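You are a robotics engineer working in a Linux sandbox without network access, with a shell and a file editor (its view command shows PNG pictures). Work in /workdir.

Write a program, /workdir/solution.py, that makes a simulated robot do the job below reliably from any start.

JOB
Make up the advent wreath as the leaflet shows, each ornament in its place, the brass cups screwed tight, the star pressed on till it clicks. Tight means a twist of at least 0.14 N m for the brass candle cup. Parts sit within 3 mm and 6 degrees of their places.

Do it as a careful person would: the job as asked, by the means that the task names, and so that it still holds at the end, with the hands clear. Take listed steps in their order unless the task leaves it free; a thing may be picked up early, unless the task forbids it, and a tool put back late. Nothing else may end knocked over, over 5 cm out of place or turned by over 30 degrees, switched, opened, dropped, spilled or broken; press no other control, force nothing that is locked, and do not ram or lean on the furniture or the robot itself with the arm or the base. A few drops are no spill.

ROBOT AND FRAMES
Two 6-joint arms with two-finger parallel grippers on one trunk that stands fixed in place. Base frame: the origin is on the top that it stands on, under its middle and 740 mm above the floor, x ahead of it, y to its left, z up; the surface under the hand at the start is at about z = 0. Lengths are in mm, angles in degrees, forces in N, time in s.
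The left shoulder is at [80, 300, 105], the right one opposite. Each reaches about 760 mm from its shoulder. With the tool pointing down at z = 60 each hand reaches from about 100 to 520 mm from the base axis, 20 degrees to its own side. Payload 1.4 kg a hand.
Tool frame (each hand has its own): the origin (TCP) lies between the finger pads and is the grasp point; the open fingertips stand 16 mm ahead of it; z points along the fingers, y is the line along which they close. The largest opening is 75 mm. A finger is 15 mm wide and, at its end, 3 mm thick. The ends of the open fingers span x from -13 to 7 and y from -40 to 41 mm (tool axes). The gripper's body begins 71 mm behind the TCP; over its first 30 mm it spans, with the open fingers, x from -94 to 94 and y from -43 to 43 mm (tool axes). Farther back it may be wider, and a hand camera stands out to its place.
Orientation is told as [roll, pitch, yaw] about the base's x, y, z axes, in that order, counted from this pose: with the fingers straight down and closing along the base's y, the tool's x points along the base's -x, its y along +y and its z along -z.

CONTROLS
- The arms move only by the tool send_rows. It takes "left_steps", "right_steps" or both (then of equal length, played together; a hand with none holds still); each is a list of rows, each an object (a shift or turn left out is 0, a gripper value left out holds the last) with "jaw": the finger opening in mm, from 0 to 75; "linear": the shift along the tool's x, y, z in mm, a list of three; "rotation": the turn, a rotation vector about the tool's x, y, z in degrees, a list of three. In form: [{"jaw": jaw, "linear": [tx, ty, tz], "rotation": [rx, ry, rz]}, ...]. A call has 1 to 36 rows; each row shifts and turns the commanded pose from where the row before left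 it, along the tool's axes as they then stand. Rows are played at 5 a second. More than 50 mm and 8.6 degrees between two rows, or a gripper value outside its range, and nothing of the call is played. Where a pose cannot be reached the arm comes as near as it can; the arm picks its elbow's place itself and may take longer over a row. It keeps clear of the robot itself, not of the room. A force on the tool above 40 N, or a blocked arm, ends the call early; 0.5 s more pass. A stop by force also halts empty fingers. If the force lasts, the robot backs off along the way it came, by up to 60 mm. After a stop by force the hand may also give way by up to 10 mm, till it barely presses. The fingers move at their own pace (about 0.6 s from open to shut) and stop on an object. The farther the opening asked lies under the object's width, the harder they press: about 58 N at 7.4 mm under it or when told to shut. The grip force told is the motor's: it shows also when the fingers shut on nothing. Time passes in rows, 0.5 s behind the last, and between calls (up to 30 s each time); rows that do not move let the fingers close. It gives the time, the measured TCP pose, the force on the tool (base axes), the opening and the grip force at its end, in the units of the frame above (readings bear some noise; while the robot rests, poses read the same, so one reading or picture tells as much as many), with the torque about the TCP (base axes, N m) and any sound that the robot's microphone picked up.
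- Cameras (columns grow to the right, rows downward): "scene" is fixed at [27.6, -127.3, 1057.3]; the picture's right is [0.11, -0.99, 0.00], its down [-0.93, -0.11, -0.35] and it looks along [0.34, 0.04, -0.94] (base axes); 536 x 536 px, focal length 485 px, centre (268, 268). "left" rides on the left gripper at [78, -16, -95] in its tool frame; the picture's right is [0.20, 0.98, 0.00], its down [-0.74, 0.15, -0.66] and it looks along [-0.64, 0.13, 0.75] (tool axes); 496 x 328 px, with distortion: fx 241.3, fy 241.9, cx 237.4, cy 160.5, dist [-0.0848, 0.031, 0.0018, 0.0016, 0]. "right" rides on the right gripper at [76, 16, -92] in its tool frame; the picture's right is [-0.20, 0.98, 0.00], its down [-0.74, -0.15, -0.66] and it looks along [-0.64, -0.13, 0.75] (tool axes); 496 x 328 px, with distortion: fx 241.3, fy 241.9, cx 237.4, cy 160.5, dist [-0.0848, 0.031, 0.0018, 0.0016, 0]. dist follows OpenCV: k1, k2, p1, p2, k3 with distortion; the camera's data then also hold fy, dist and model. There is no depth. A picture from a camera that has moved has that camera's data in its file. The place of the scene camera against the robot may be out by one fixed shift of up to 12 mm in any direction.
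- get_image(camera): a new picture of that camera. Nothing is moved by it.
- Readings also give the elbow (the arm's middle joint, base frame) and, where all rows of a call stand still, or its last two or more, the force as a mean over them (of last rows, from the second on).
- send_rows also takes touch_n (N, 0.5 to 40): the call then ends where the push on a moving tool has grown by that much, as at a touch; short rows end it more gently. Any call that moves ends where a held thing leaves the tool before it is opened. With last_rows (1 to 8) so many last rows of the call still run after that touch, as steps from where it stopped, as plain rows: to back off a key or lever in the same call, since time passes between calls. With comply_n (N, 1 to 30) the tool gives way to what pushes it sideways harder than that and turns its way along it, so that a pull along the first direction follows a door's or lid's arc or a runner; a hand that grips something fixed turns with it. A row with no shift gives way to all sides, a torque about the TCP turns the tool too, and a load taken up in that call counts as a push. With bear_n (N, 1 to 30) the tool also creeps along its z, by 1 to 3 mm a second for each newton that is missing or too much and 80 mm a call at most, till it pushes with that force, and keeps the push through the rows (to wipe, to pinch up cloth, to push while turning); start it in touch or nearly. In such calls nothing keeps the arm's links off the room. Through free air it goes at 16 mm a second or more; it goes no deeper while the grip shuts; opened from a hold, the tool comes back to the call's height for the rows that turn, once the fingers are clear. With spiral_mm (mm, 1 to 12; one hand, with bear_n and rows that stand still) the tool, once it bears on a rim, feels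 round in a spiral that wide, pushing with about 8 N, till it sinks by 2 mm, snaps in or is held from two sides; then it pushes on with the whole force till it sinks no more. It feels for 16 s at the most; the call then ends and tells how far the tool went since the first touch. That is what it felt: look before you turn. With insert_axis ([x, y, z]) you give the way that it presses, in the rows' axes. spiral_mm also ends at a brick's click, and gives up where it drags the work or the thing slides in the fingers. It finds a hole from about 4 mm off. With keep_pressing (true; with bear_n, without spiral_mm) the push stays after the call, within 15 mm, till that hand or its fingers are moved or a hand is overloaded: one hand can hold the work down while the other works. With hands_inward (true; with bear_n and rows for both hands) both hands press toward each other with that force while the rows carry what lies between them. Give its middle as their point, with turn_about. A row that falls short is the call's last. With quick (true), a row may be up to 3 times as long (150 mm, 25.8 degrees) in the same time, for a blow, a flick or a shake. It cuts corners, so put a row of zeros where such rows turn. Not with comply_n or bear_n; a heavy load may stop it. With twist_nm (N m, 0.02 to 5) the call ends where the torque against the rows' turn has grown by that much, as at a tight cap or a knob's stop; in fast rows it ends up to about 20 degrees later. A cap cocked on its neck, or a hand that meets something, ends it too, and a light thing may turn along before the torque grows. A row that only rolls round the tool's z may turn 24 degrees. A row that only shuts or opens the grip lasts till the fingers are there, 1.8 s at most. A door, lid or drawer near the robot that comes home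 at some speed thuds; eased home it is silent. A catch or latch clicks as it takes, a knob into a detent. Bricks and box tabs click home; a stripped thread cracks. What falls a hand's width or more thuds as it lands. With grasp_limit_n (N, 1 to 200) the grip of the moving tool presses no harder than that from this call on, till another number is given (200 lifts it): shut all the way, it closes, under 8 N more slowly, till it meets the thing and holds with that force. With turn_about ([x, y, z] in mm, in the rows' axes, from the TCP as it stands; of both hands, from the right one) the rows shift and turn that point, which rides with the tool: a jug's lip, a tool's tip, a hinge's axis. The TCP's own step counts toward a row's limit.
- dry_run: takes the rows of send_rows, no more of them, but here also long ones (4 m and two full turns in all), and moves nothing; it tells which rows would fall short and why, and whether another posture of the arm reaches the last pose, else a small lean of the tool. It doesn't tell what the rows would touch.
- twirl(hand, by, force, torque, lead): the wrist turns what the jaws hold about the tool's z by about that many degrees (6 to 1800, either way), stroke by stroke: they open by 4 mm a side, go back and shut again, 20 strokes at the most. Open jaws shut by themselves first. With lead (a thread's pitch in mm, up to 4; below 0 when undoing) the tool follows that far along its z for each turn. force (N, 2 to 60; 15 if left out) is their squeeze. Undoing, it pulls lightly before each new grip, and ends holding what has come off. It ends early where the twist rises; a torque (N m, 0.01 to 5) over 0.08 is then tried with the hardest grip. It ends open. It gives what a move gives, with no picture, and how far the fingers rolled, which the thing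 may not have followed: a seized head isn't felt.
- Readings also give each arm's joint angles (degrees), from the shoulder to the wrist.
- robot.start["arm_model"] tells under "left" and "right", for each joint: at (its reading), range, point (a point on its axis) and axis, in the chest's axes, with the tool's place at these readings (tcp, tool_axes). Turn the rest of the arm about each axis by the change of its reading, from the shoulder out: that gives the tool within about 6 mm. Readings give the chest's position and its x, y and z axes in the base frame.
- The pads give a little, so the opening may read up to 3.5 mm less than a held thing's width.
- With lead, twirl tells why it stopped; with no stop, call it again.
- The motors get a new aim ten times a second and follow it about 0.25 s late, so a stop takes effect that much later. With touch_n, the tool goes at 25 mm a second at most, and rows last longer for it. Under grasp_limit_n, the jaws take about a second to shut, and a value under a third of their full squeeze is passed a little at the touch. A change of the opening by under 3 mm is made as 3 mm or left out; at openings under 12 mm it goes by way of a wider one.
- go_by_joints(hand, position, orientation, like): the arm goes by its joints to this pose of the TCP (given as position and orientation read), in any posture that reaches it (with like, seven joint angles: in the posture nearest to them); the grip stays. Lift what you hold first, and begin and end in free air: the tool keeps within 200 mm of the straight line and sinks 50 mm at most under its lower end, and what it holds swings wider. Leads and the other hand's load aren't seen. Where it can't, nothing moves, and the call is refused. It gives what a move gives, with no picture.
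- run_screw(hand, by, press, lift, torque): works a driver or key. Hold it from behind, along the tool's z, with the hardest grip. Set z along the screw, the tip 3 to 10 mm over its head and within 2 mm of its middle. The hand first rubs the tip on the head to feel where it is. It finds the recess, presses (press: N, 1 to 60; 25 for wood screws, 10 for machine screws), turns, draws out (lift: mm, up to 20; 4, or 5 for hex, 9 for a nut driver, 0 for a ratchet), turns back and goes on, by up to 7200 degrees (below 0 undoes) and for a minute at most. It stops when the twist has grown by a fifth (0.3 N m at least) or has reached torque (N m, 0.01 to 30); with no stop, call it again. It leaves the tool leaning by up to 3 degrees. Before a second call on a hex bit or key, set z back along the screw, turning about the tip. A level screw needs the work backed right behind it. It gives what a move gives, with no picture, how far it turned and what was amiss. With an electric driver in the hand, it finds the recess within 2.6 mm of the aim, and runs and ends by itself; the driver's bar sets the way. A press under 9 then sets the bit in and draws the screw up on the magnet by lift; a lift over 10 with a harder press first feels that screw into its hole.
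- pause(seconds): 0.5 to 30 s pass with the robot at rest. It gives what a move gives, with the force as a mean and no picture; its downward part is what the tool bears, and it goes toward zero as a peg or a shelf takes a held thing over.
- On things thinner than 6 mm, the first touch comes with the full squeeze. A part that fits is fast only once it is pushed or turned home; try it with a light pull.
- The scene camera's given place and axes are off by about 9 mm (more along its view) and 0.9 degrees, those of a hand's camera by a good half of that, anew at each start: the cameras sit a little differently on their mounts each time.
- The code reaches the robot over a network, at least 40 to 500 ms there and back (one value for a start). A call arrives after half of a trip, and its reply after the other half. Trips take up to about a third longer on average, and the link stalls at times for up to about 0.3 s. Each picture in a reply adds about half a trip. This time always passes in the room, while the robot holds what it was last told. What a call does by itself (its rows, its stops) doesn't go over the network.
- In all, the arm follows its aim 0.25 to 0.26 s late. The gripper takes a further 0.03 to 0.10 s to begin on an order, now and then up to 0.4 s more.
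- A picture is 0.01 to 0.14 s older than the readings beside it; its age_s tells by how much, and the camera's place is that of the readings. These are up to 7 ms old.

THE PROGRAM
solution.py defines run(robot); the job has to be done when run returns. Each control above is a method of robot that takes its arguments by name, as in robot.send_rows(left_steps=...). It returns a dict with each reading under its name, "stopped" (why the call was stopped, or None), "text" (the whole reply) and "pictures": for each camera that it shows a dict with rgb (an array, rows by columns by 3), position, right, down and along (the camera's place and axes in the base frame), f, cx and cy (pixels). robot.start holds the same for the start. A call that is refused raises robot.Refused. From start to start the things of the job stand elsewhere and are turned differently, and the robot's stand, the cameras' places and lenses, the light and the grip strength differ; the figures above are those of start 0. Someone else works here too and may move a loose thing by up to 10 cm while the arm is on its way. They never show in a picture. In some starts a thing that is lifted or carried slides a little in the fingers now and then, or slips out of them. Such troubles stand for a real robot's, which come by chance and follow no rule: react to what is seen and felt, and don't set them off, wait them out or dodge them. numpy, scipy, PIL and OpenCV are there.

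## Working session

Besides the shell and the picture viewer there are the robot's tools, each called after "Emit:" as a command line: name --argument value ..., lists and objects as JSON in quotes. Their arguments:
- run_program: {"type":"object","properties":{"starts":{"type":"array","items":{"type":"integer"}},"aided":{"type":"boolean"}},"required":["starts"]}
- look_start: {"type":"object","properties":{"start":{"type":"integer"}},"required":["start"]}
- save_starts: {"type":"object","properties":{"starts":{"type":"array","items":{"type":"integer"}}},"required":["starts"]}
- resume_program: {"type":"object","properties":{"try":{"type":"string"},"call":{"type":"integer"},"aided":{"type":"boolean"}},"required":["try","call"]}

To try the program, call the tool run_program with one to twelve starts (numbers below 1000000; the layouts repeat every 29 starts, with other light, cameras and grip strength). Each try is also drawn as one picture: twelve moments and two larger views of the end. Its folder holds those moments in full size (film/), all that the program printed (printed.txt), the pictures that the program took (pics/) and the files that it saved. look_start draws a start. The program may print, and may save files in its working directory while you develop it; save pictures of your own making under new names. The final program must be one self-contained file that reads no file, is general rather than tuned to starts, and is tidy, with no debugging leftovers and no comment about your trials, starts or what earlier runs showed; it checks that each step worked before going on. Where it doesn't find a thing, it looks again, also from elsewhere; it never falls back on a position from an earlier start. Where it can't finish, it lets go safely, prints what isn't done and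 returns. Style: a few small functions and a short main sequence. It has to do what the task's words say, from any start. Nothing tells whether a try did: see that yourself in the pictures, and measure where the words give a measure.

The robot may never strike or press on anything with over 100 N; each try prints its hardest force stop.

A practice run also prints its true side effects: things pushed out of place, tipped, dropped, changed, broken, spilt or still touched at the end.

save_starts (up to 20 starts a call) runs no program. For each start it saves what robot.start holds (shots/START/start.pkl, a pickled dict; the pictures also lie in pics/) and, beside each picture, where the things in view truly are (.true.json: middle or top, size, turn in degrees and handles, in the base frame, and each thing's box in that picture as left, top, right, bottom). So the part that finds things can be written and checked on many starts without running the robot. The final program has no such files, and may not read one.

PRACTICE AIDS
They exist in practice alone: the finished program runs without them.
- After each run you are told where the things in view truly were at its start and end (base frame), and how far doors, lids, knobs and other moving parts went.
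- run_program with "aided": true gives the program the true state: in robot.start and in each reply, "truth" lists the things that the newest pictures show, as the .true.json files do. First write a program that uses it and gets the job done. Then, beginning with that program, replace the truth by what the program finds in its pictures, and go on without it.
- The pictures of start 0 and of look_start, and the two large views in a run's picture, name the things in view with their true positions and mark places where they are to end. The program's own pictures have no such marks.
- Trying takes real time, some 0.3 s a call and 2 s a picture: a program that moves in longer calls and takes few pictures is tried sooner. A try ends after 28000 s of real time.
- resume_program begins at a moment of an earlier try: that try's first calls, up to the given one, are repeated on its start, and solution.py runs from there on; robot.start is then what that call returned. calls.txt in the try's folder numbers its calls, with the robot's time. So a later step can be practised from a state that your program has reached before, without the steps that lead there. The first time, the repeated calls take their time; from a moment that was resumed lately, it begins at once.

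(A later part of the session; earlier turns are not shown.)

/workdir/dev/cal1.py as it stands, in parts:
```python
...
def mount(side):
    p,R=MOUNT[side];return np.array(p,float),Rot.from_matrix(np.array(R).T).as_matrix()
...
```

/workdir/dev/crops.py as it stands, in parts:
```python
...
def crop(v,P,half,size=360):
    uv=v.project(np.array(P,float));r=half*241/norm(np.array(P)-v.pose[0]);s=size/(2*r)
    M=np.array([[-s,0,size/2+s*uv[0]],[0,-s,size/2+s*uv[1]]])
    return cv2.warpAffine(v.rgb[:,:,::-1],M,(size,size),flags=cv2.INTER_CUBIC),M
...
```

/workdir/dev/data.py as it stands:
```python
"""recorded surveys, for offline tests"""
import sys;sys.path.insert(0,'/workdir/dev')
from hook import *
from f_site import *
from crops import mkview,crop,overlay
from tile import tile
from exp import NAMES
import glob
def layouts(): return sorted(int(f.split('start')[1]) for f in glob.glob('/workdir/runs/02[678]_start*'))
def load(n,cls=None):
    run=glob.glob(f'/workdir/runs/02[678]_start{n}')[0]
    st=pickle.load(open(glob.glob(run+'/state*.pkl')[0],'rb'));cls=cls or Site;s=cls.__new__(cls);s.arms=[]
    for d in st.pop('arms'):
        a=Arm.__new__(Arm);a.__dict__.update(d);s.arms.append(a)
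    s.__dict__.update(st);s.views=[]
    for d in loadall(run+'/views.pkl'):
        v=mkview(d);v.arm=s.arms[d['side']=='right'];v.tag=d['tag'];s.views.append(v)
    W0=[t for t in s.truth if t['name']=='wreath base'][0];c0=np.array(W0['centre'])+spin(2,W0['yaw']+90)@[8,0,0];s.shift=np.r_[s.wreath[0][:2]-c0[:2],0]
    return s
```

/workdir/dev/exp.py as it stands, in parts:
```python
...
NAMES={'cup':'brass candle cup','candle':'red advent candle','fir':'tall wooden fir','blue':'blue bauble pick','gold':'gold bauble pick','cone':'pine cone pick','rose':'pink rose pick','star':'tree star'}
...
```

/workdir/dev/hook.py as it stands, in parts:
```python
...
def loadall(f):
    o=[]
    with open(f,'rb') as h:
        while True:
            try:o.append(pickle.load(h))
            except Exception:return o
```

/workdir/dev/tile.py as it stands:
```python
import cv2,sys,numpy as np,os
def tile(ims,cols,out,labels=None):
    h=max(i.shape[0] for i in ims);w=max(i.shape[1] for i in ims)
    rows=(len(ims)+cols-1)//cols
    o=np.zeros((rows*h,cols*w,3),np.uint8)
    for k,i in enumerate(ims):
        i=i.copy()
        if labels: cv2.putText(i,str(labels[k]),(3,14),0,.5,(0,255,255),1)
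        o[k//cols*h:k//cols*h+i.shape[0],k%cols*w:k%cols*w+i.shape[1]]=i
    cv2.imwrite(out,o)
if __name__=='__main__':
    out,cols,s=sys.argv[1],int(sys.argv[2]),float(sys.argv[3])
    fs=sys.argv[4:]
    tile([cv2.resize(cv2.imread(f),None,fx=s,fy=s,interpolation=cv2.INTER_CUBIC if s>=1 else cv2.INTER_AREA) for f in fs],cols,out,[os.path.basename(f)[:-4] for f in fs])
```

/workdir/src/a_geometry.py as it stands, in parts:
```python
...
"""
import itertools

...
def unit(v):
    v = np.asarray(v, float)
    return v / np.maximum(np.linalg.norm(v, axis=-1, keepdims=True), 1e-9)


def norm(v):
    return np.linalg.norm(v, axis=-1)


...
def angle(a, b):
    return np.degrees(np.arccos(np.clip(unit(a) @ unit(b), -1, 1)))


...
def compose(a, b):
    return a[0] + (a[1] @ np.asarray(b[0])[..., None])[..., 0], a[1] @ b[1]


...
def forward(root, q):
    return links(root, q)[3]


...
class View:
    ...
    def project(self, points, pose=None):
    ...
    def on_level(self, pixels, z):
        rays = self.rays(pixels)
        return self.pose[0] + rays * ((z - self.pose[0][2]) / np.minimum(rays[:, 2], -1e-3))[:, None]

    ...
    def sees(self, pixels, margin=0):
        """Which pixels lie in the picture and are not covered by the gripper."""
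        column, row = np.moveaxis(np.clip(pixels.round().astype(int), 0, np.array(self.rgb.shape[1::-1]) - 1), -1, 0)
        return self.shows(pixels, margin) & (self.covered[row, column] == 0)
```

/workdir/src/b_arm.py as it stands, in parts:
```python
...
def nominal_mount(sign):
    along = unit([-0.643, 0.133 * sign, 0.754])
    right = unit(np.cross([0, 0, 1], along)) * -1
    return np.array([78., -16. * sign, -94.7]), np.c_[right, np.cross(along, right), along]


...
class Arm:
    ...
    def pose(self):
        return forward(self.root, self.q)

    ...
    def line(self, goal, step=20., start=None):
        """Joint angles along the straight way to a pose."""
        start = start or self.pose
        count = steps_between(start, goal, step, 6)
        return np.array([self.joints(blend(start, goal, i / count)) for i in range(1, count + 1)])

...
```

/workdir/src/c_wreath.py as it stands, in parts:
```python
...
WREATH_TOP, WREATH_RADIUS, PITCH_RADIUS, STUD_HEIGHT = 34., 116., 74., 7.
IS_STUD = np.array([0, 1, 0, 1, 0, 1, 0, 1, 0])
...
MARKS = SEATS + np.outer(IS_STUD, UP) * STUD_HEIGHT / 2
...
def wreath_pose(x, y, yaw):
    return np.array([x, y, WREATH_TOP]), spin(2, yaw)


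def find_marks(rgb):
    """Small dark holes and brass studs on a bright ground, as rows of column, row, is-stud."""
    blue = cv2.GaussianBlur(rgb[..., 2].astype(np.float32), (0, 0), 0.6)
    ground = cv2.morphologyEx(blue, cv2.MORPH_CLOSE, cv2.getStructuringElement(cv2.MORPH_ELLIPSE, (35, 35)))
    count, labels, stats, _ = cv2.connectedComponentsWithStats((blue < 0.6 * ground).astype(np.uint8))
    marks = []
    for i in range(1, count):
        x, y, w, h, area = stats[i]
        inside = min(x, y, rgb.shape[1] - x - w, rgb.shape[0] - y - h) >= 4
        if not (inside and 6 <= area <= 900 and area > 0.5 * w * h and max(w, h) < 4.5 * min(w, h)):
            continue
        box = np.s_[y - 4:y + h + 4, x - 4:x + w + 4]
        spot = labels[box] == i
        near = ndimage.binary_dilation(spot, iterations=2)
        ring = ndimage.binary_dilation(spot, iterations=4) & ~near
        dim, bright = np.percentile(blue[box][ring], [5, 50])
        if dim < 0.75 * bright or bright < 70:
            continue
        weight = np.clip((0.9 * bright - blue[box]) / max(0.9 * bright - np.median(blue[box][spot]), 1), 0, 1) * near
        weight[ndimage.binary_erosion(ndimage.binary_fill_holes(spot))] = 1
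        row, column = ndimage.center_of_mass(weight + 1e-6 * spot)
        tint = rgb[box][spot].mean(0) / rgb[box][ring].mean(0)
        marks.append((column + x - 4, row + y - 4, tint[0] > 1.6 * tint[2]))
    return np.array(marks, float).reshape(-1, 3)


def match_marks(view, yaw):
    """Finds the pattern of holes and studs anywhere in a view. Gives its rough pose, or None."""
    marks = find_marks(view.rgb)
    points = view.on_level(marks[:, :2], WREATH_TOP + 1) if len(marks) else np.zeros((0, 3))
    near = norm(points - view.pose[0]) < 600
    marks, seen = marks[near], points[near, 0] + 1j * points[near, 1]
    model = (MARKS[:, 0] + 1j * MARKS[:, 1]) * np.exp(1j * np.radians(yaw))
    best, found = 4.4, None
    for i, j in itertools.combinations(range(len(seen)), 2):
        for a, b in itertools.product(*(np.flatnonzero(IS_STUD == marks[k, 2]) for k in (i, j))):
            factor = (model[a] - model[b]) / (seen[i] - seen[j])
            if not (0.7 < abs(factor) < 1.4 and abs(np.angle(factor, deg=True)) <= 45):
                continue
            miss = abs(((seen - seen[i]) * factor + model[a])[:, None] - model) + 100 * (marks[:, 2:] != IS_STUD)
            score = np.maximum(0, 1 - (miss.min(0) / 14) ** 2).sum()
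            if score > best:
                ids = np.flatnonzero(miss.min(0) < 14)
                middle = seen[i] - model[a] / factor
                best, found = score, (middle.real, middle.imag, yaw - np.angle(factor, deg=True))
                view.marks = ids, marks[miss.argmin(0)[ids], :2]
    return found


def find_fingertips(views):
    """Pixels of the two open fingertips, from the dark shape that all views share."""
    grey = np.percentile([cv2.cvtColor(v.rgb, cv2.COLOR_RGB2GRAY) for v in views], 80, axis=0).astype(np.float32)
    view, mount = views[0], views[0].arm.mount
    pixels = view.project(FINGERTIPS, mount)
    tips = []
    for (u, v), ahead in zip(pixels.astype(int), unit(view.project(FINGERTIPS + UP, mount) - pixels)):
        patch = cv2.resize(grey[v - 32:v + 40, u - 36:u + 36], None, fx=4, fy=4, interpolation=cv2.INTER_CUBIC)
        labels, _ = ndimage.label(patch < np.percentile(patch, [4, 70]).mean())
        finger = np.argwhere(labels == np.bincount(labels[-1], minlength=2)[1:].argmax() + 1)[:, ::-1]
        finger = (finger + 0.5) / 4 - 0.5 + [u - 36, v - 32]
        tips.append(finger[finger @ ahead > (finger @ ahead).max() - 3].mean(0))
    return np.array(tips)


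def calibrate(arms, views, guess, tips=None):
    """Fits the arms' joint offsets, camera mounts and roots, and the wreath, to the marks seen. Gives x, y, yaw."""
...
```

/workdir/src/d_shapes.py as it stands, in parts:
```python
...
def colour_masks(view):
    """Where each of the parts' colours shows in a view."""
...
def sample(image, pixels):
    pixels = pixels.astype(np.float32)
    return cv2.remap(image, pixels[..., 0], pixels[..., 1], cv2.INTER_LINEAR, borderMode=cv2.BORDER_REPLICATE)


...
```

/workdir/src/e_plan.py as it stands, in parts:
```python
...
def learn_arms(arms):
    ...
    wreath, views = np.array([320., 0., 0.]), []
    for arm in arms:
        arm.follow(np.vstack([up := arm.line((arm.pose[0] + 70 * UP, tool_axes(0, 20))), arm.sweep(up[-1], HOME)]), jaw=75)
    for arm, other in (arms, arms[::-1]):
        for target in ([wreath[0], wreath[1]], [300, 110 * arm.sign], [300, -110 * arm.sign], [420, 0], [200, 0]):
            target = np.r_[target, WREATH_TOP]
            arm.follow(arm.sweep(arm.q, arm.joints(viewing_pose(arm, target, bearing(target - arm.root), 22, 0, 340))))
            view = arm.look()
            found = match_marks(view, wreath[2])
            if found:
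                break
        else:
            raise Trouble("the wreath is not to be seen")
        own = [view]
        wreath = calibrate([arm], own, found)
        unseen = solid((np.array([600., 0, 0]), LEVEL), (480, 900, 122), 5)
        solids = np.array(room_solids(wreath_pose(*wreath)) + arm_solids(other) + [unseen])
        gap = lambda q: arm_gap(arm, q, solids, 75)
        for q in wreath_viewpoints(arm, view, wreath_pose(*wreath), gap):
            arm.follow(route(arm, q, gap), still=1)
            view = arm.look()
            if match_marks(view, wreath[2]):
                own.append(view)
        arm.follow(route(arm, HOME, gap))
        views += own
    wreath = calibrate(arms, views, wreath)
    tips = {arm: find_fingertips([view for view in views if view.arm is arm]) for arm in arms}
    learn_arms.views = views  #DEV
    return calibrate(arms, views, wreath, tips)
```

View /workdir/view/a.png

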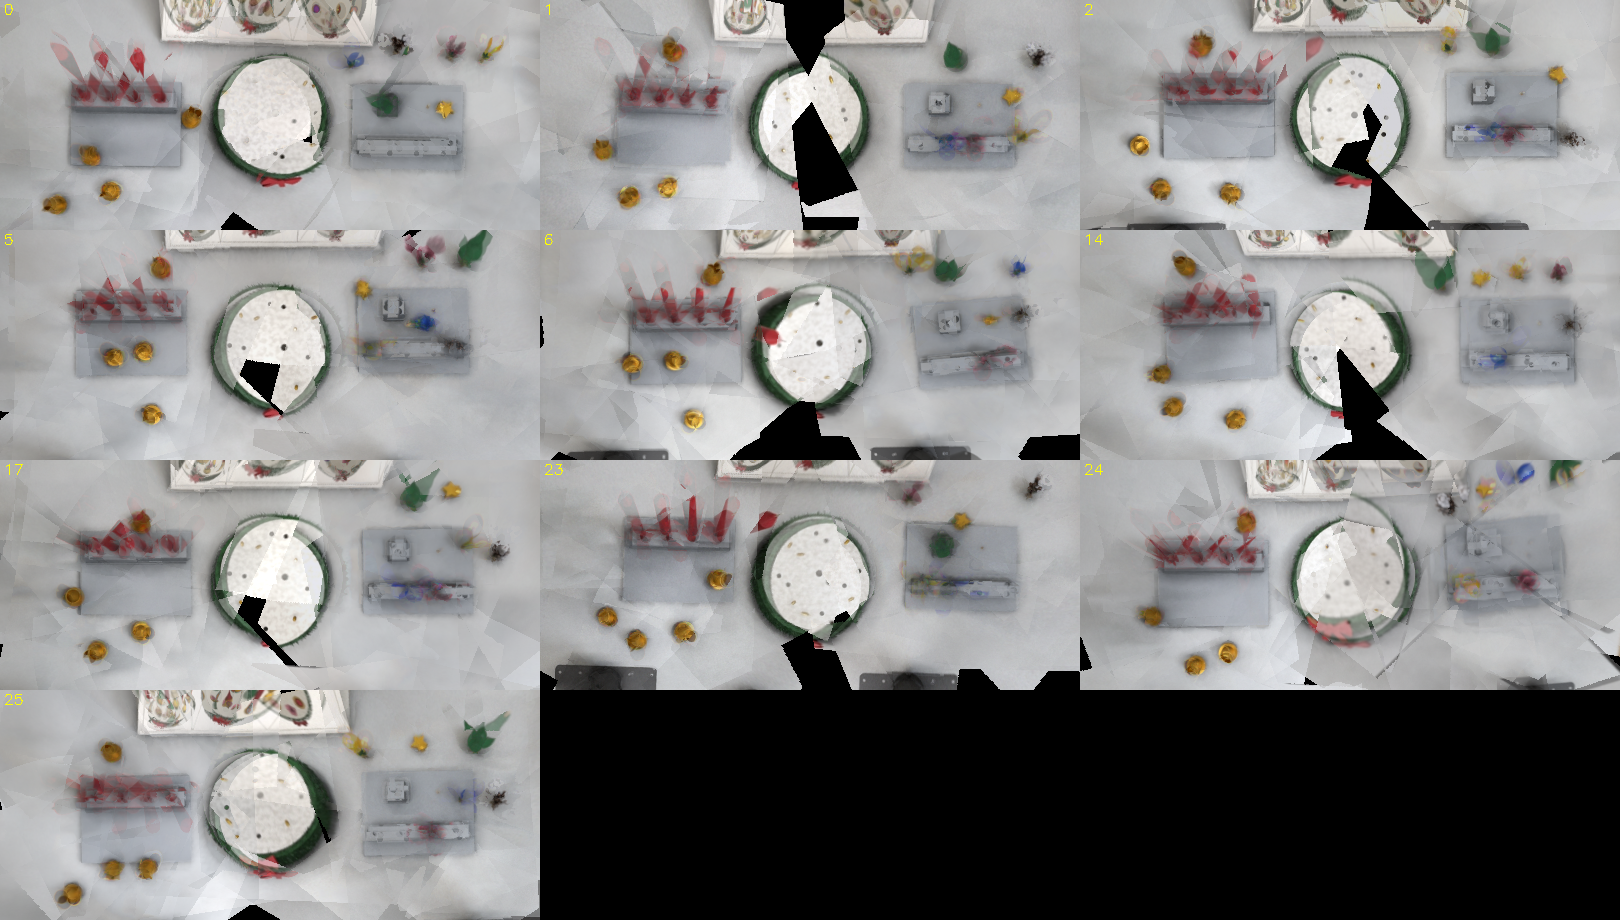

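```bash
cd /workdir; cat > /tmp/t.py <<'E'
import sys;sys.path.insert(0,'/workdir/dev')
from data import *
ims=[];lab=[]
for n in (1,24):
    s=load(n)
    for a in s.arms: print(a.offsets,a.mount[0],a.root-a.read_root)
    for i,v in enumerate(s.views):
        if v.tag!='learn':continue
        f=match_marks(v,0);ids,px=v.marks;r=norm(v.project(MARKS[ids]@s.wreath[1].T+s.wreath[0])-px)
        print(n,i,v.arm.side,np.round(f),ids,r.round(1))
        if r.max()>5:
            im=v.rgb[...,::-1].copy()
            for k,p in zip(ids,px): cv2.putText(im,str(k),tuple(p.astype(int)+4),0,.4,(255,0,0),1)
            ims.append(im);lab.append(f'{n} {i}')
tile(ims[:6],3,'/workdir/view/a.png',lab)
E
python /tmp/t.py 2>&1
```

```text
[-1.99 -0.28 -1.62  0.93 -0.59 -1.08] [ 71.89 -13.1  -87.52] [-3.25  2.45 -6.56]
[ 0.17  0.35 -0.09  2.55  2.76 -1.83] [ 78.97  18.09 -91.17] [ 3.7  -2.74 -1.51]
1 0 left [370.  35.  -1.] [0 1 2 4 5 6 8] [3.4 3.1 2.4 1.1 2.  2.9 2.3]
1 1 left [368.  37.  -1.] [0 2 3 4 5 6 7 8] [2.  1.1 1.5 2.7 2.5 0.7 1.4 1.2]
1 2 left [375.  37.  -0.] [0 2 3 4 5 6 8] [5.5 3.  2.6 3.  4.4 6.4 4.5]
1 3 left [368.  38.  -0.] [0 2 3 4 5 6 8] [2.3 2.2 2.4 2.5 1.8 1.6 2.1]
1 4 left [361.  34.  -1.] [0 1 2 3 6 7 8] [4.6 4.6 6.1 7.9 8.3 5.7 7. ]
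1 5 left [363.  43.  44.] [0 2 4 6 8] [36.2 36.4 35.3 37.2  5.2]
1 6 left [363.  38.  -2.] [0 2 3 4 6 8] [1.6 2.3 3.5 4.4 3.2 2.7]
1 7 left [369.  36.  -1.] [0 1 2 3 4 5 6 8] [1.1 1.2 0.5 2.7 1.8 2.5 1.3 0.9]
1 8 left [370.  35.  -2.] [0 1 2 3 4 6 8] [3.6 3.3 2.1 1.3 1.1 2.  2.2]
1 9 left [366.  42.  -1.] [0 1 3 4 6 8] [3.  3.5 5.7 4.7 4.  3.9]
1 10 right [368.  36.  -1.] [0 2 3 4 5 6 8] [0.2 0.4 0.7 0.7 0.6 0.5 0.4]
1 11 right [368.  35.  -1.] [0 1 2 4 5 6 7 8] [0.8 0.7 0.5 0.3 1.1 0.3 0.8 0.5]
1 12 right [368.  36.  -0.] [0 2 4 5 6 7 8] [0.3 0.4 0.4 0.5 0.3 0.3 0.3]
1 13 right [367.  35.  -1.] [0 3 4 5 6 7 8] [0.3 0.4 0.2 1.4 0.6 0.6 0.4]
1 14 right [367.  34.  -1.] [0 2 4 5 6 7 8] [0.8 0.7 0.7 1.3 1.  1.2 0.9]
1 15 right [369.  38.  -0.] [1 2 3 4 5 6 7 8] [1.  1.4 1.2 1.6 1.3 1.2 1.  1.1]
1 16 right [366.  35.  -1.] [0 2 3 4 5 6 7 8] [0.9 0.9 1.  0.7 1.  0.8 1.  0.7]
1 17 right [366.  36.  -1.] [0 1 2 3 4 5 6 8] [1.3 1.2 1.3 1.2 0.9 0.7 1.1 1.1]
1 18 right [368.  36.  -0.] [0 1 2 3 4 5 6 7 8] [0.5 0.6 0.9 0.7 0.8 0.7 0.6 0.5 0.7]
1 19 right [368.  36.  -1.] [0 2 3 4 5 8] [0.5 1.  0.8 0.8 0.6 0.8]
[ 0.47  0.62 -0.78  0.89 -0.59 -2.03] [  82.81  -18.5  -106.24] [ 2.82 18.91 -0.58]
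[ 0.91 -1.08 -1.65 -3.67 -1.47 -4.99] [ 71.8   13.88 -98.9 ] [ -2.92 -18.78 -32.4 ]
24 0 left [371.  59.  -3.] [2 3 4 5 6 8] [0.8 0.6 0.8 0.5 0.6 0.6]
24 1 left [372.  59.  -3.] [0 2 3 4 5 6 7 8] [0.9 0.9 1.  1.3 1.  1.4 1.  1.1]
24 2 left [370.  58.  -3.] [0 2 3 4 5 6 7 8] [0.8 0.5 0.5 0.4 0.7 0.8 0.8 0.6]
24 3 left [371.  59.  -3.] [0 2 3 4 5 6 7 8] [0.2 0.2 0.1 0.5 0.3 0.1 0.3 0.1]
24 4 left [371.  59.  -3.] [0 1 2 3 4 5 6 7 8] [0.7 0.6 0.6 1.1 1.2 1.4 1.3 0.8 0.9]
24 5 left [368.  60.  -3.] [0 1 2 3 4 5 6 8] [1.4 1.5 1.2 1.3 1.4 1.5 1.4 1.2]
24 6 left [372.  58.  -3.] [0 1 2 3 4 5 7 8] [0.4 0.3 0.7 0.6 0.6 0.7 0.1 0.7]
24 7 left [371.  61.  -3.] [0 1 3 4 6 8] [0.7 1.  1.9 0.5 0.5 0.6]
24 8 left [370.  60.  -4.] [0 1 2 3 4 5 6 8] [0.7 1.7 0.7 0.8 0.7 0.7 0.8 0.7]
24 9 left [371.  60.  -3.] [0 1 2 3 4 6 8] [0.3 0.1 0.2 0.9 0.2 0.1 0.1]
24 10 right [372.  58.   3.] [2 4 5 6 8] [ 5.   7.9 11.3  6.5  1.4]
Traceback (most recent call last):
  File "/tmp/t.py", line 9, in <module>
    f=match_marks(v,0);ids,px=v.marks;r=norm(v.project(MARKS[ids]@s.wreath[1].T+s.wreath[0])-px)
                              ^^^^^^^
AttributeError: 'View' object has no attribute 'marks'
```

View /workdir/view/a.png

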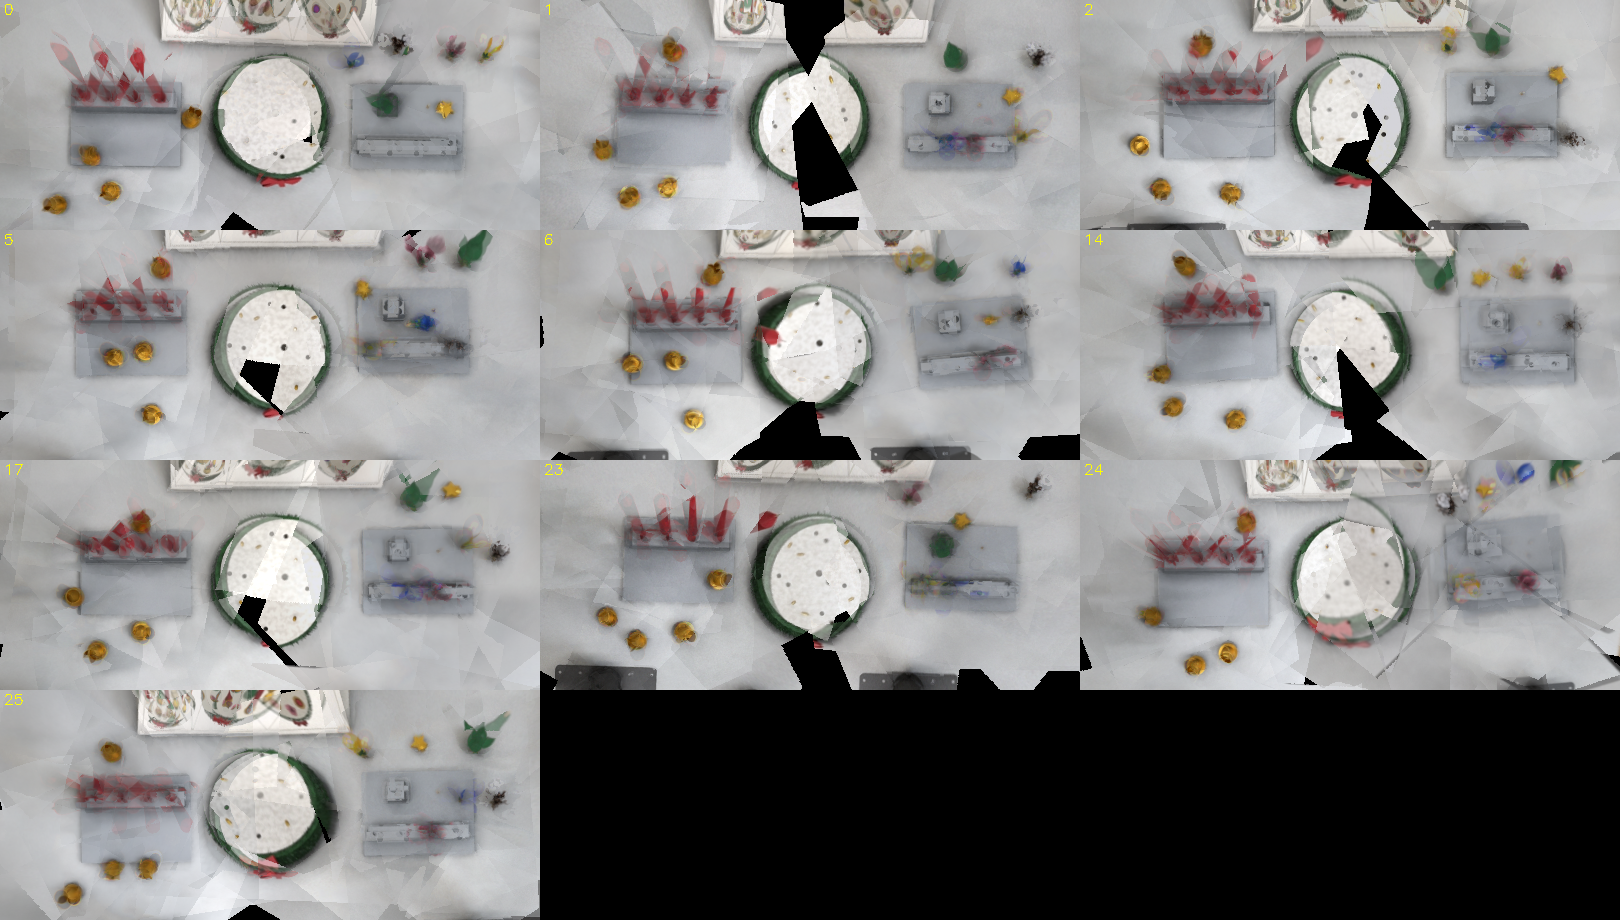

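```bash
cd /workdir; cat > /tmp/t.py <<'E'
import sys;sys.path.insert(0,'/workdir/dev')
from data import *
ims=[];lab=[]
for n,sel in ((1,[5]),(24,[10,11,12,13,14,15,3,24])):
    s=load(n)
    for i in sel:
        v=s.views[i];im=v.rgb[...,::-1].copy()
        for m in find_marks(v.rgb): cv2.circle(im,tuple(m[:2].astype(int)),9,(0,0,255) if m[2] else (255,0,0),1)
        ims.append(im);lab.append(f'{n} {i}')
tile(ims,3,'/workdir/view/a.png',lab)
E
python /tmp/t.py 2>&1
```

```text
(no output)
```

View /workdir/view/a.png

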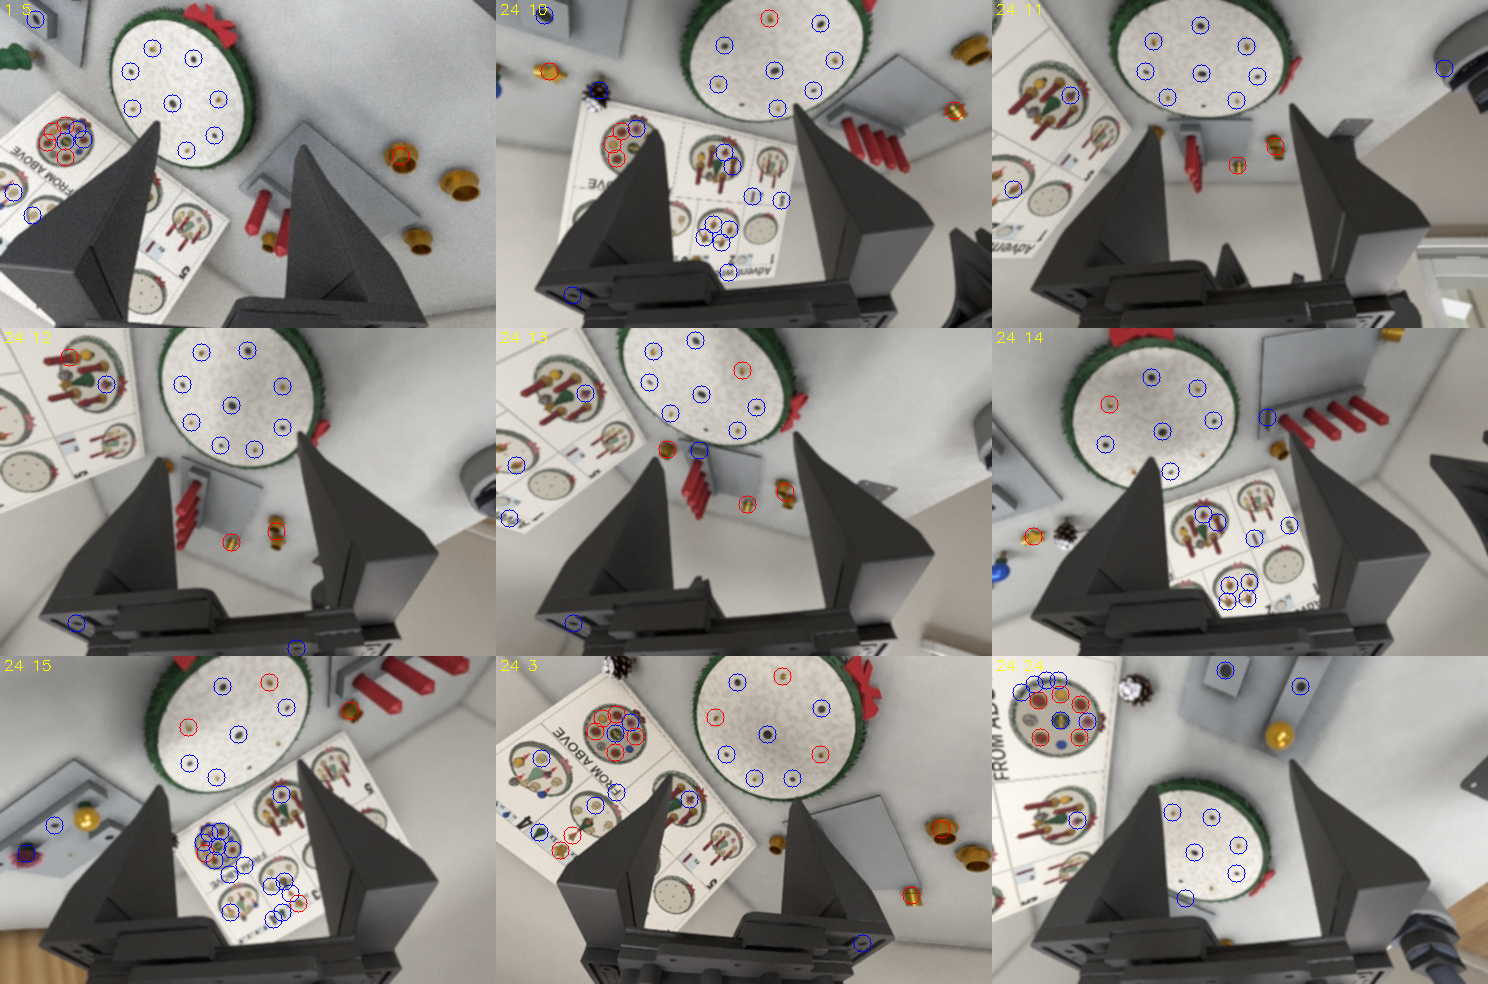

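```bash
cd /workdir/src; cat > /workdir/dev/ed.py <<'E'
def sub(f,a,b,n=1):
    f='/workdir/src/'+f;s=open(f).read();assert a in s,(f,a);open(f,'w').write(s.replace(a,b,n))
def cut(f,a,b,new):
    """replace from marker a up to (not including) marker b"""
    f='/workdir/src/'+f;s=open(f).read();i=s.index(a);j=s.index(b,i+1) if b else len(s);open(f,'w').write(s[:i]+new+s[j:])
E
PYTHONPATH=/workdir/dev python - <<'E'
from ed import *
sub('c_wreath.py','as rows of column, row, is-stud.','as rows of column, row, brassiness.')
sub('c_wreath.py','tint[0] > 1.6 * tint[2]))','np.clip(tint[0] / tint[2] - 1, 0, 0.6)))')
cut('c_wreath.py','def match_marks','def find_fingertips','''def match_marks(view, yaw, leeway):
    """Finds the pattern of holes and studs anywhere in a view. Gives its rough x, y and yaw, or None."""
    marks = find_marks(view.rgb)
    points = view.on_level(marks[:, :2], WREATH_TOP + 1) if len(marks) else np.zeros((0, 3))
    near = norm(points - view.pose[0]) < 600
    marks, seen = marks[near], points[near, 0] + 1j * points[near, 1]
    model = (MARKS[:, 0] + 1j * MARKS[:, 1]) * np.exp(1j * np.radians(yaw))
    best, found = 5.4, None
    for (i, j), (a, b) in itertools.product(itertools.combinations(range(len(seen)), 2), itertools.permutations(range(9), 2)):
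        factor = (model[a] - model[b]) / (seen[i] - seen[j])
        if not (0.7 < abs(factor) < 1.4 and abs(cmath.phase(factor)) <= np.radians(leeway)):
            continue
        miss = abs(((seen - seen[i]) * factor + model[a])[:, None] - model)
        ids = np.flatnonzero(miss.min(0) < 14)
        matched = marks[miss.argmin(0)[ids]]
        score = (1 - (miss.min(0)[ids] / 14) ** 2).sum() + 2 * (matched[:, 2] - matched[:, 2].mean()) @ IS_STUD[ids]
        if score > best and len(ids) > 4:
            middle = seen[i] - model[a] / factor
            best, found = score, (middle.real, middle.imag, yaw - np.angle(factor, deg=True))
            view.marks = ids, matched[:, :2]
    return found


''')
sub('a_geometry.py','import itertools','import cmath\nimport itertools')
sub('e_plan.py','found = match_marks(view, wreath[2])','found = match_marks(view, wreath[2], 20 if views else 45)')
sub('e_plan.py','if match_marks(view, wreath[2]):','if match_marks(view, wreath[2], 15):')
E
cat > /tmp/t.py <<'E'
import sys;sys.path.insert(0,'/workdir/dev')
from data import *
for n in layouts():
    s=load(n);t=time.time();L=[v for v in s.views if v.tag=='learn'];ys=[];tints=[[],[]]
    for a in s.arms: a.offsets=np.zeros(6);a.root=a.read_root;a.mount=nominal_mount(a.sign)
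    for v in L:
        v.joints=v.d['joints'];v.pose=compose(forward(v.arm.root,v.joints),v.arm.mount);f=match_marks(v,0,45);ys.append(round(f[2]) if f else None)
        if f:
            m=find_marks(v.rgb)
            for k,p in zip(*v.marks): tints[IS_STUD[k]].append(m[norm(m[:,:2]-p).argmin(),2])
    L=[v for v in L if hasattr(v,'marks')];t=time.time()-t
    x=calibrate(s.arms,L,np.r_[s.wreath[0][:2],0]);tips={a:find_fingertips([v for v in L if v.arm is a]) for a in s.arms};x=calibrate(s.arms,L,x,tips)
    print(n,ys,x,round(calibrate.rms,2),np.percentile(tints[0],[50,100]),np.percentile(tints[1],[0,50]),'%.1f'%t)
    if n in (1,24):
        run=f'/workdir/runs/026_start{n}';f=glob.glob(run+'/state*.pkl')[0];st=pickle.load(open(f,'rb'));st['wreath']=wreath_pose(*x)
        for d,a in zip(st['arms'],s.arms): d.update(offsets=a.offsets,root=a.root,mount=a.mount)
        pickle.dump(st,open(f,'wb'));D=loadall(run+'/views.pkl');h=open(run+'/views.pkl','wb')
        for d in D:
            a=s.arms[d['side']=='right'];d['tool']=forward(a.root,d['joints']+a.offsets);d['mount']=a.mount;d['pose']=compose(d['tool'],a.mount);pickle.dump(d,h)
        h.close()
E
python /tmp/t.py 2>&1
```

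```text
0 [1, 0, 0, 0, 0, 1, 1, 1, 1, 1, 4, 3, 4, 5, 2, 4, 3, 2, 2, 1] [374.06 -29.66  -0.28] 0.62 [0.03 0.13] [0.5 0.6] 1.5
1 [-1, 0, 0, 0, -1, -1, -1, -1, -1, 0, -5, 1, -1, -1, -3, -2, -1, -1, -4, -2] [366.56  38.23  -0.57] 0.8 [0.02 0.08] [0.42 0.6 ] 1.4
2 [-8, -7, -8, -8, -8, -7, -8, -8, -8, -8, -9, -9, -9, -9, -9, -9, -8, -9, -9, -9] [301.84 -49.92  -8.52] 0.7 [0.05 0.16] [0.55 0.6 ] 1.3
5 [1, 3, 3, 3, 2, 3, 3, 1, 1, 1, 1, 1, 1, 1, 1, 1, 1, 0, 1, 1] [325.59 -63.86   0.97] 0.71 [0.04 0.15] [0.44 0.6 ] 1.3
6 [7, 6, 9, 6, 6, 6, 3, 4, 5, 2, 2, 2, 2, 3, 3, 3, 3, 3, 3] [289.62 -82.62   3.34] 0.75 [0.06 0.12] [0.4 0.6] 1.2
14 [-2, -4, -2, -2, -3, -1, -2, -1, -1, 0, 3, 1, 3, 3, 3, 3, 3, 2, 3, 2] [352.62 115.25   0.51] 0.97 [0.04 0.09] [0.45 0.6 ] 1.4
17 [1, 1, 1, 1, 1, 1, 1, 0, 0, 0, -2, -1, -1, -1, -1, -2, -2, -2, -2, -2] [ 348.51 -103.14   -1.2 ] 0.72 [0.05 0.1 ] [0.45 0.6 ] 1.3
23 [14, 12, 13, 14, 13, 13, 14, 18, 15, 15, 3, 4, 4, 5, 3, 3, 4, 3, 5, 5] [ 284.47 -108.92    3.85] 0.87 [0.09 0.16] [0.47 0.6 ] 1.4
24 [-7, -6, -6, -6, -6, -6, -6, -7, -7, -7, -4, -4, -5, -5, -4, -4] [367.37  39.46  -3.45] 0.75 [0.04 0.09] [0.32 0.6 ] 1.1
25 [1, 1, 0, 0, -1, 0, -1, -2, -1, -2, -3, -5, -4, -3, -4, -3, -2, -3, -3, -3] [326.14 100.82  -1.94] 0.74 [0.03 0.09] [0.49 0.6 ] 1.5
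```

```bash
cd /workdir/src; PYTHONPATH=/workdir/dev python - <<'E'
from ed import *
sub('e_plan.py','match_marks(view, wreath[2], 20 if views else 45)','match_marks(view, wreath[2], 45)')
sub('e_plan.py','match_marks(view, wreath[2], 15)','match_marks(view, wreath[2], 20)')
E
cd /workdir; cat > /tmp/t.py <<'E'
import sys;sys.path.insert(0,'/workdir/dev')
from data import *
ims=[];lab=[]
for n,name,z in ((1,'trimmings',26),(17,'trimmings',26),(17,'trimmings',8),(17,'candle',26),(17,'candle',8),(1,'candle',26)):
    s=load(n);t=[t for t in s.truth if t['name'].startswith(name+' board')][0];c=np.array(t['centre'])+s.shift
    x,y=np.mgrid[100:-100:-.5,130:-130:-.5];P=np.stack([x+c[0],y+c[1],0*x+z],-1);st=[]
    for v in s.views:
        if v.tag!='survey':continue
        colour_masks(v);px=v.project(P);ok=v.sees(px,2)&(unit(v.pose[0]-P)[...,2]>.5)
        st.append(np.where(ok[...,None],sample(v.balanced,px),np.nan))
    im=np.nan_to_num(np.nanmedian(st,0)*400-40).clip(0,255).astype(np.uint8)[...,::-1].copy()
    for k in range(-120,121,20):
        cv2.line(im,(260-2*k,0),(260-2*k,8),(0,0,255));cv2.line(im,(0,200-2*k),(8,200-2*k),(0,0,255))
    im[::40,20::40]=(0,0,255);im[1::40,20::40]=(0,0,255)
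    ims.append(im);lab.append(f'{n} {name} {z}')
tile(ims,3,'/workdir/view/a.png',lab)
E
python /tmp/t.py 2>/dev/null
```

```text
(no output)
```

View /workdir/view/a.png

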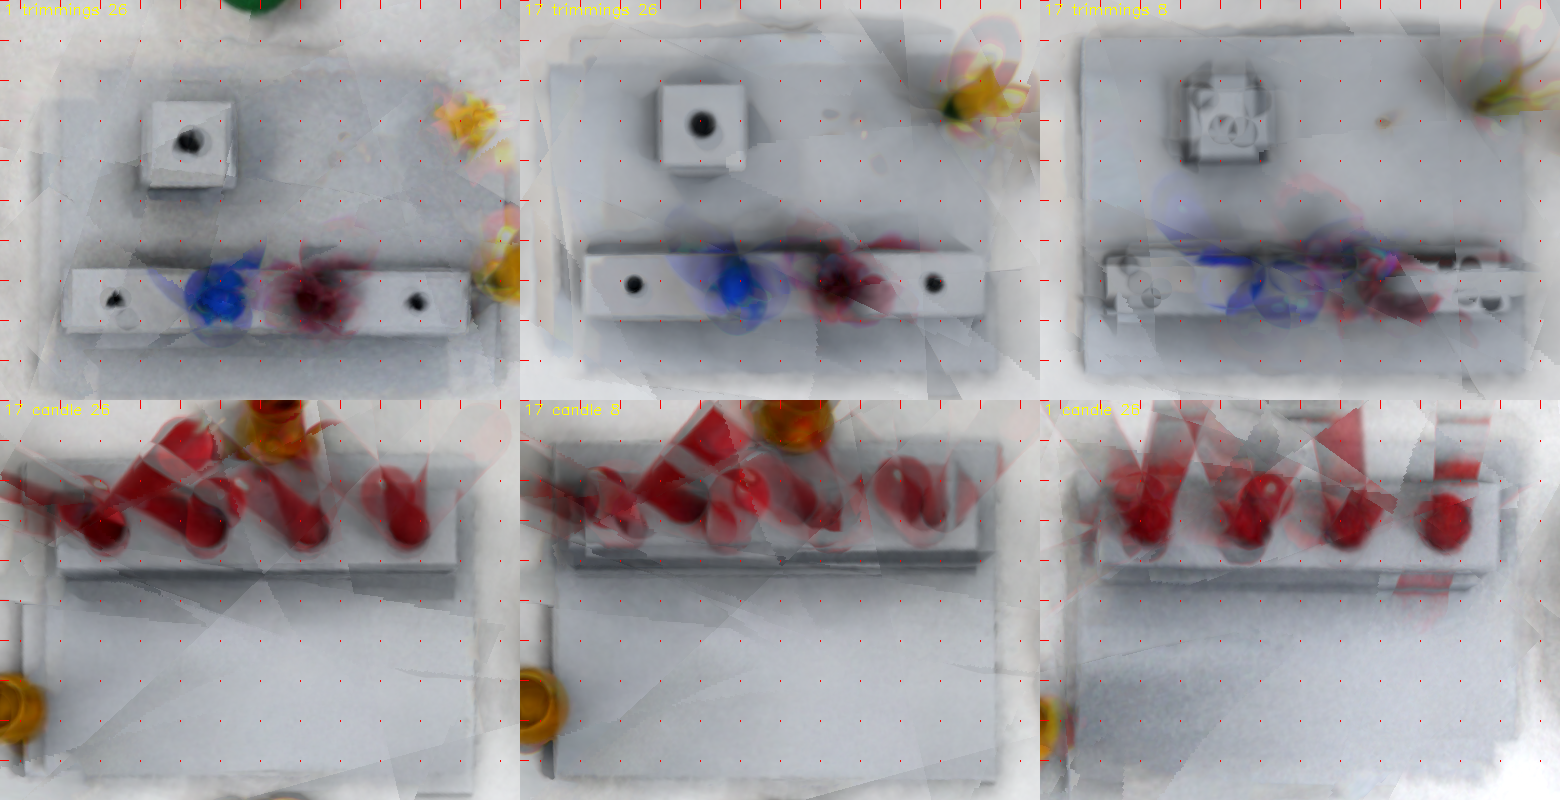

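```bash
cd /workdir; cat > dev/msk.py <<'E'
import sys;sys.path.insert(0,'/workdir/dev')
from data import *
COL=dict(wood=(150,200,230),cone=(90,0,90),gold=(0,200,255),red=(0,0,255),pink=(255,130,255),blue=(255,80,0),green=(0,190,0))
def paint(v):
    m=colour_masks(v);im=np.full(v.rgb.shape,235,np.uint8)
    for k,c in COL.items(): im[m[k]]=c
    return im
if __name__=='__main__':
    rows=[]
    for n in eval(sys.argv[1]):
        s=load(n);row=[]
        for k in ('cup','candle','star','gold','blue','cone','rose','fir'):
            t=[t for t in s.truth if t['name']==NAMES[k]][0];c=np.array(t['centre'])+s.shift
            V=[v for v in s.views if v.tag=='survey' and v.sees(v.project(c),25)];v=sorted(V,key=lambda v:norm(v.pose[0]-c))[min(1,len(V)-1)]
            h=max(t['size'])*.65;a=crop(v,c,h,100)[0];rgb=v.rgb;p=paint(v);v.rgb=p[...,::-1];b=crop(v,c,h,100)[0];v.rgb=rgb
            row+=[a,b]
        rows.append(np.hstack(row))
    cv2.imwrite('/workdir/view/a.png',np.vstack(rows))
E
python dev/msk.py "layouts()"
```

```text
(no output)
```

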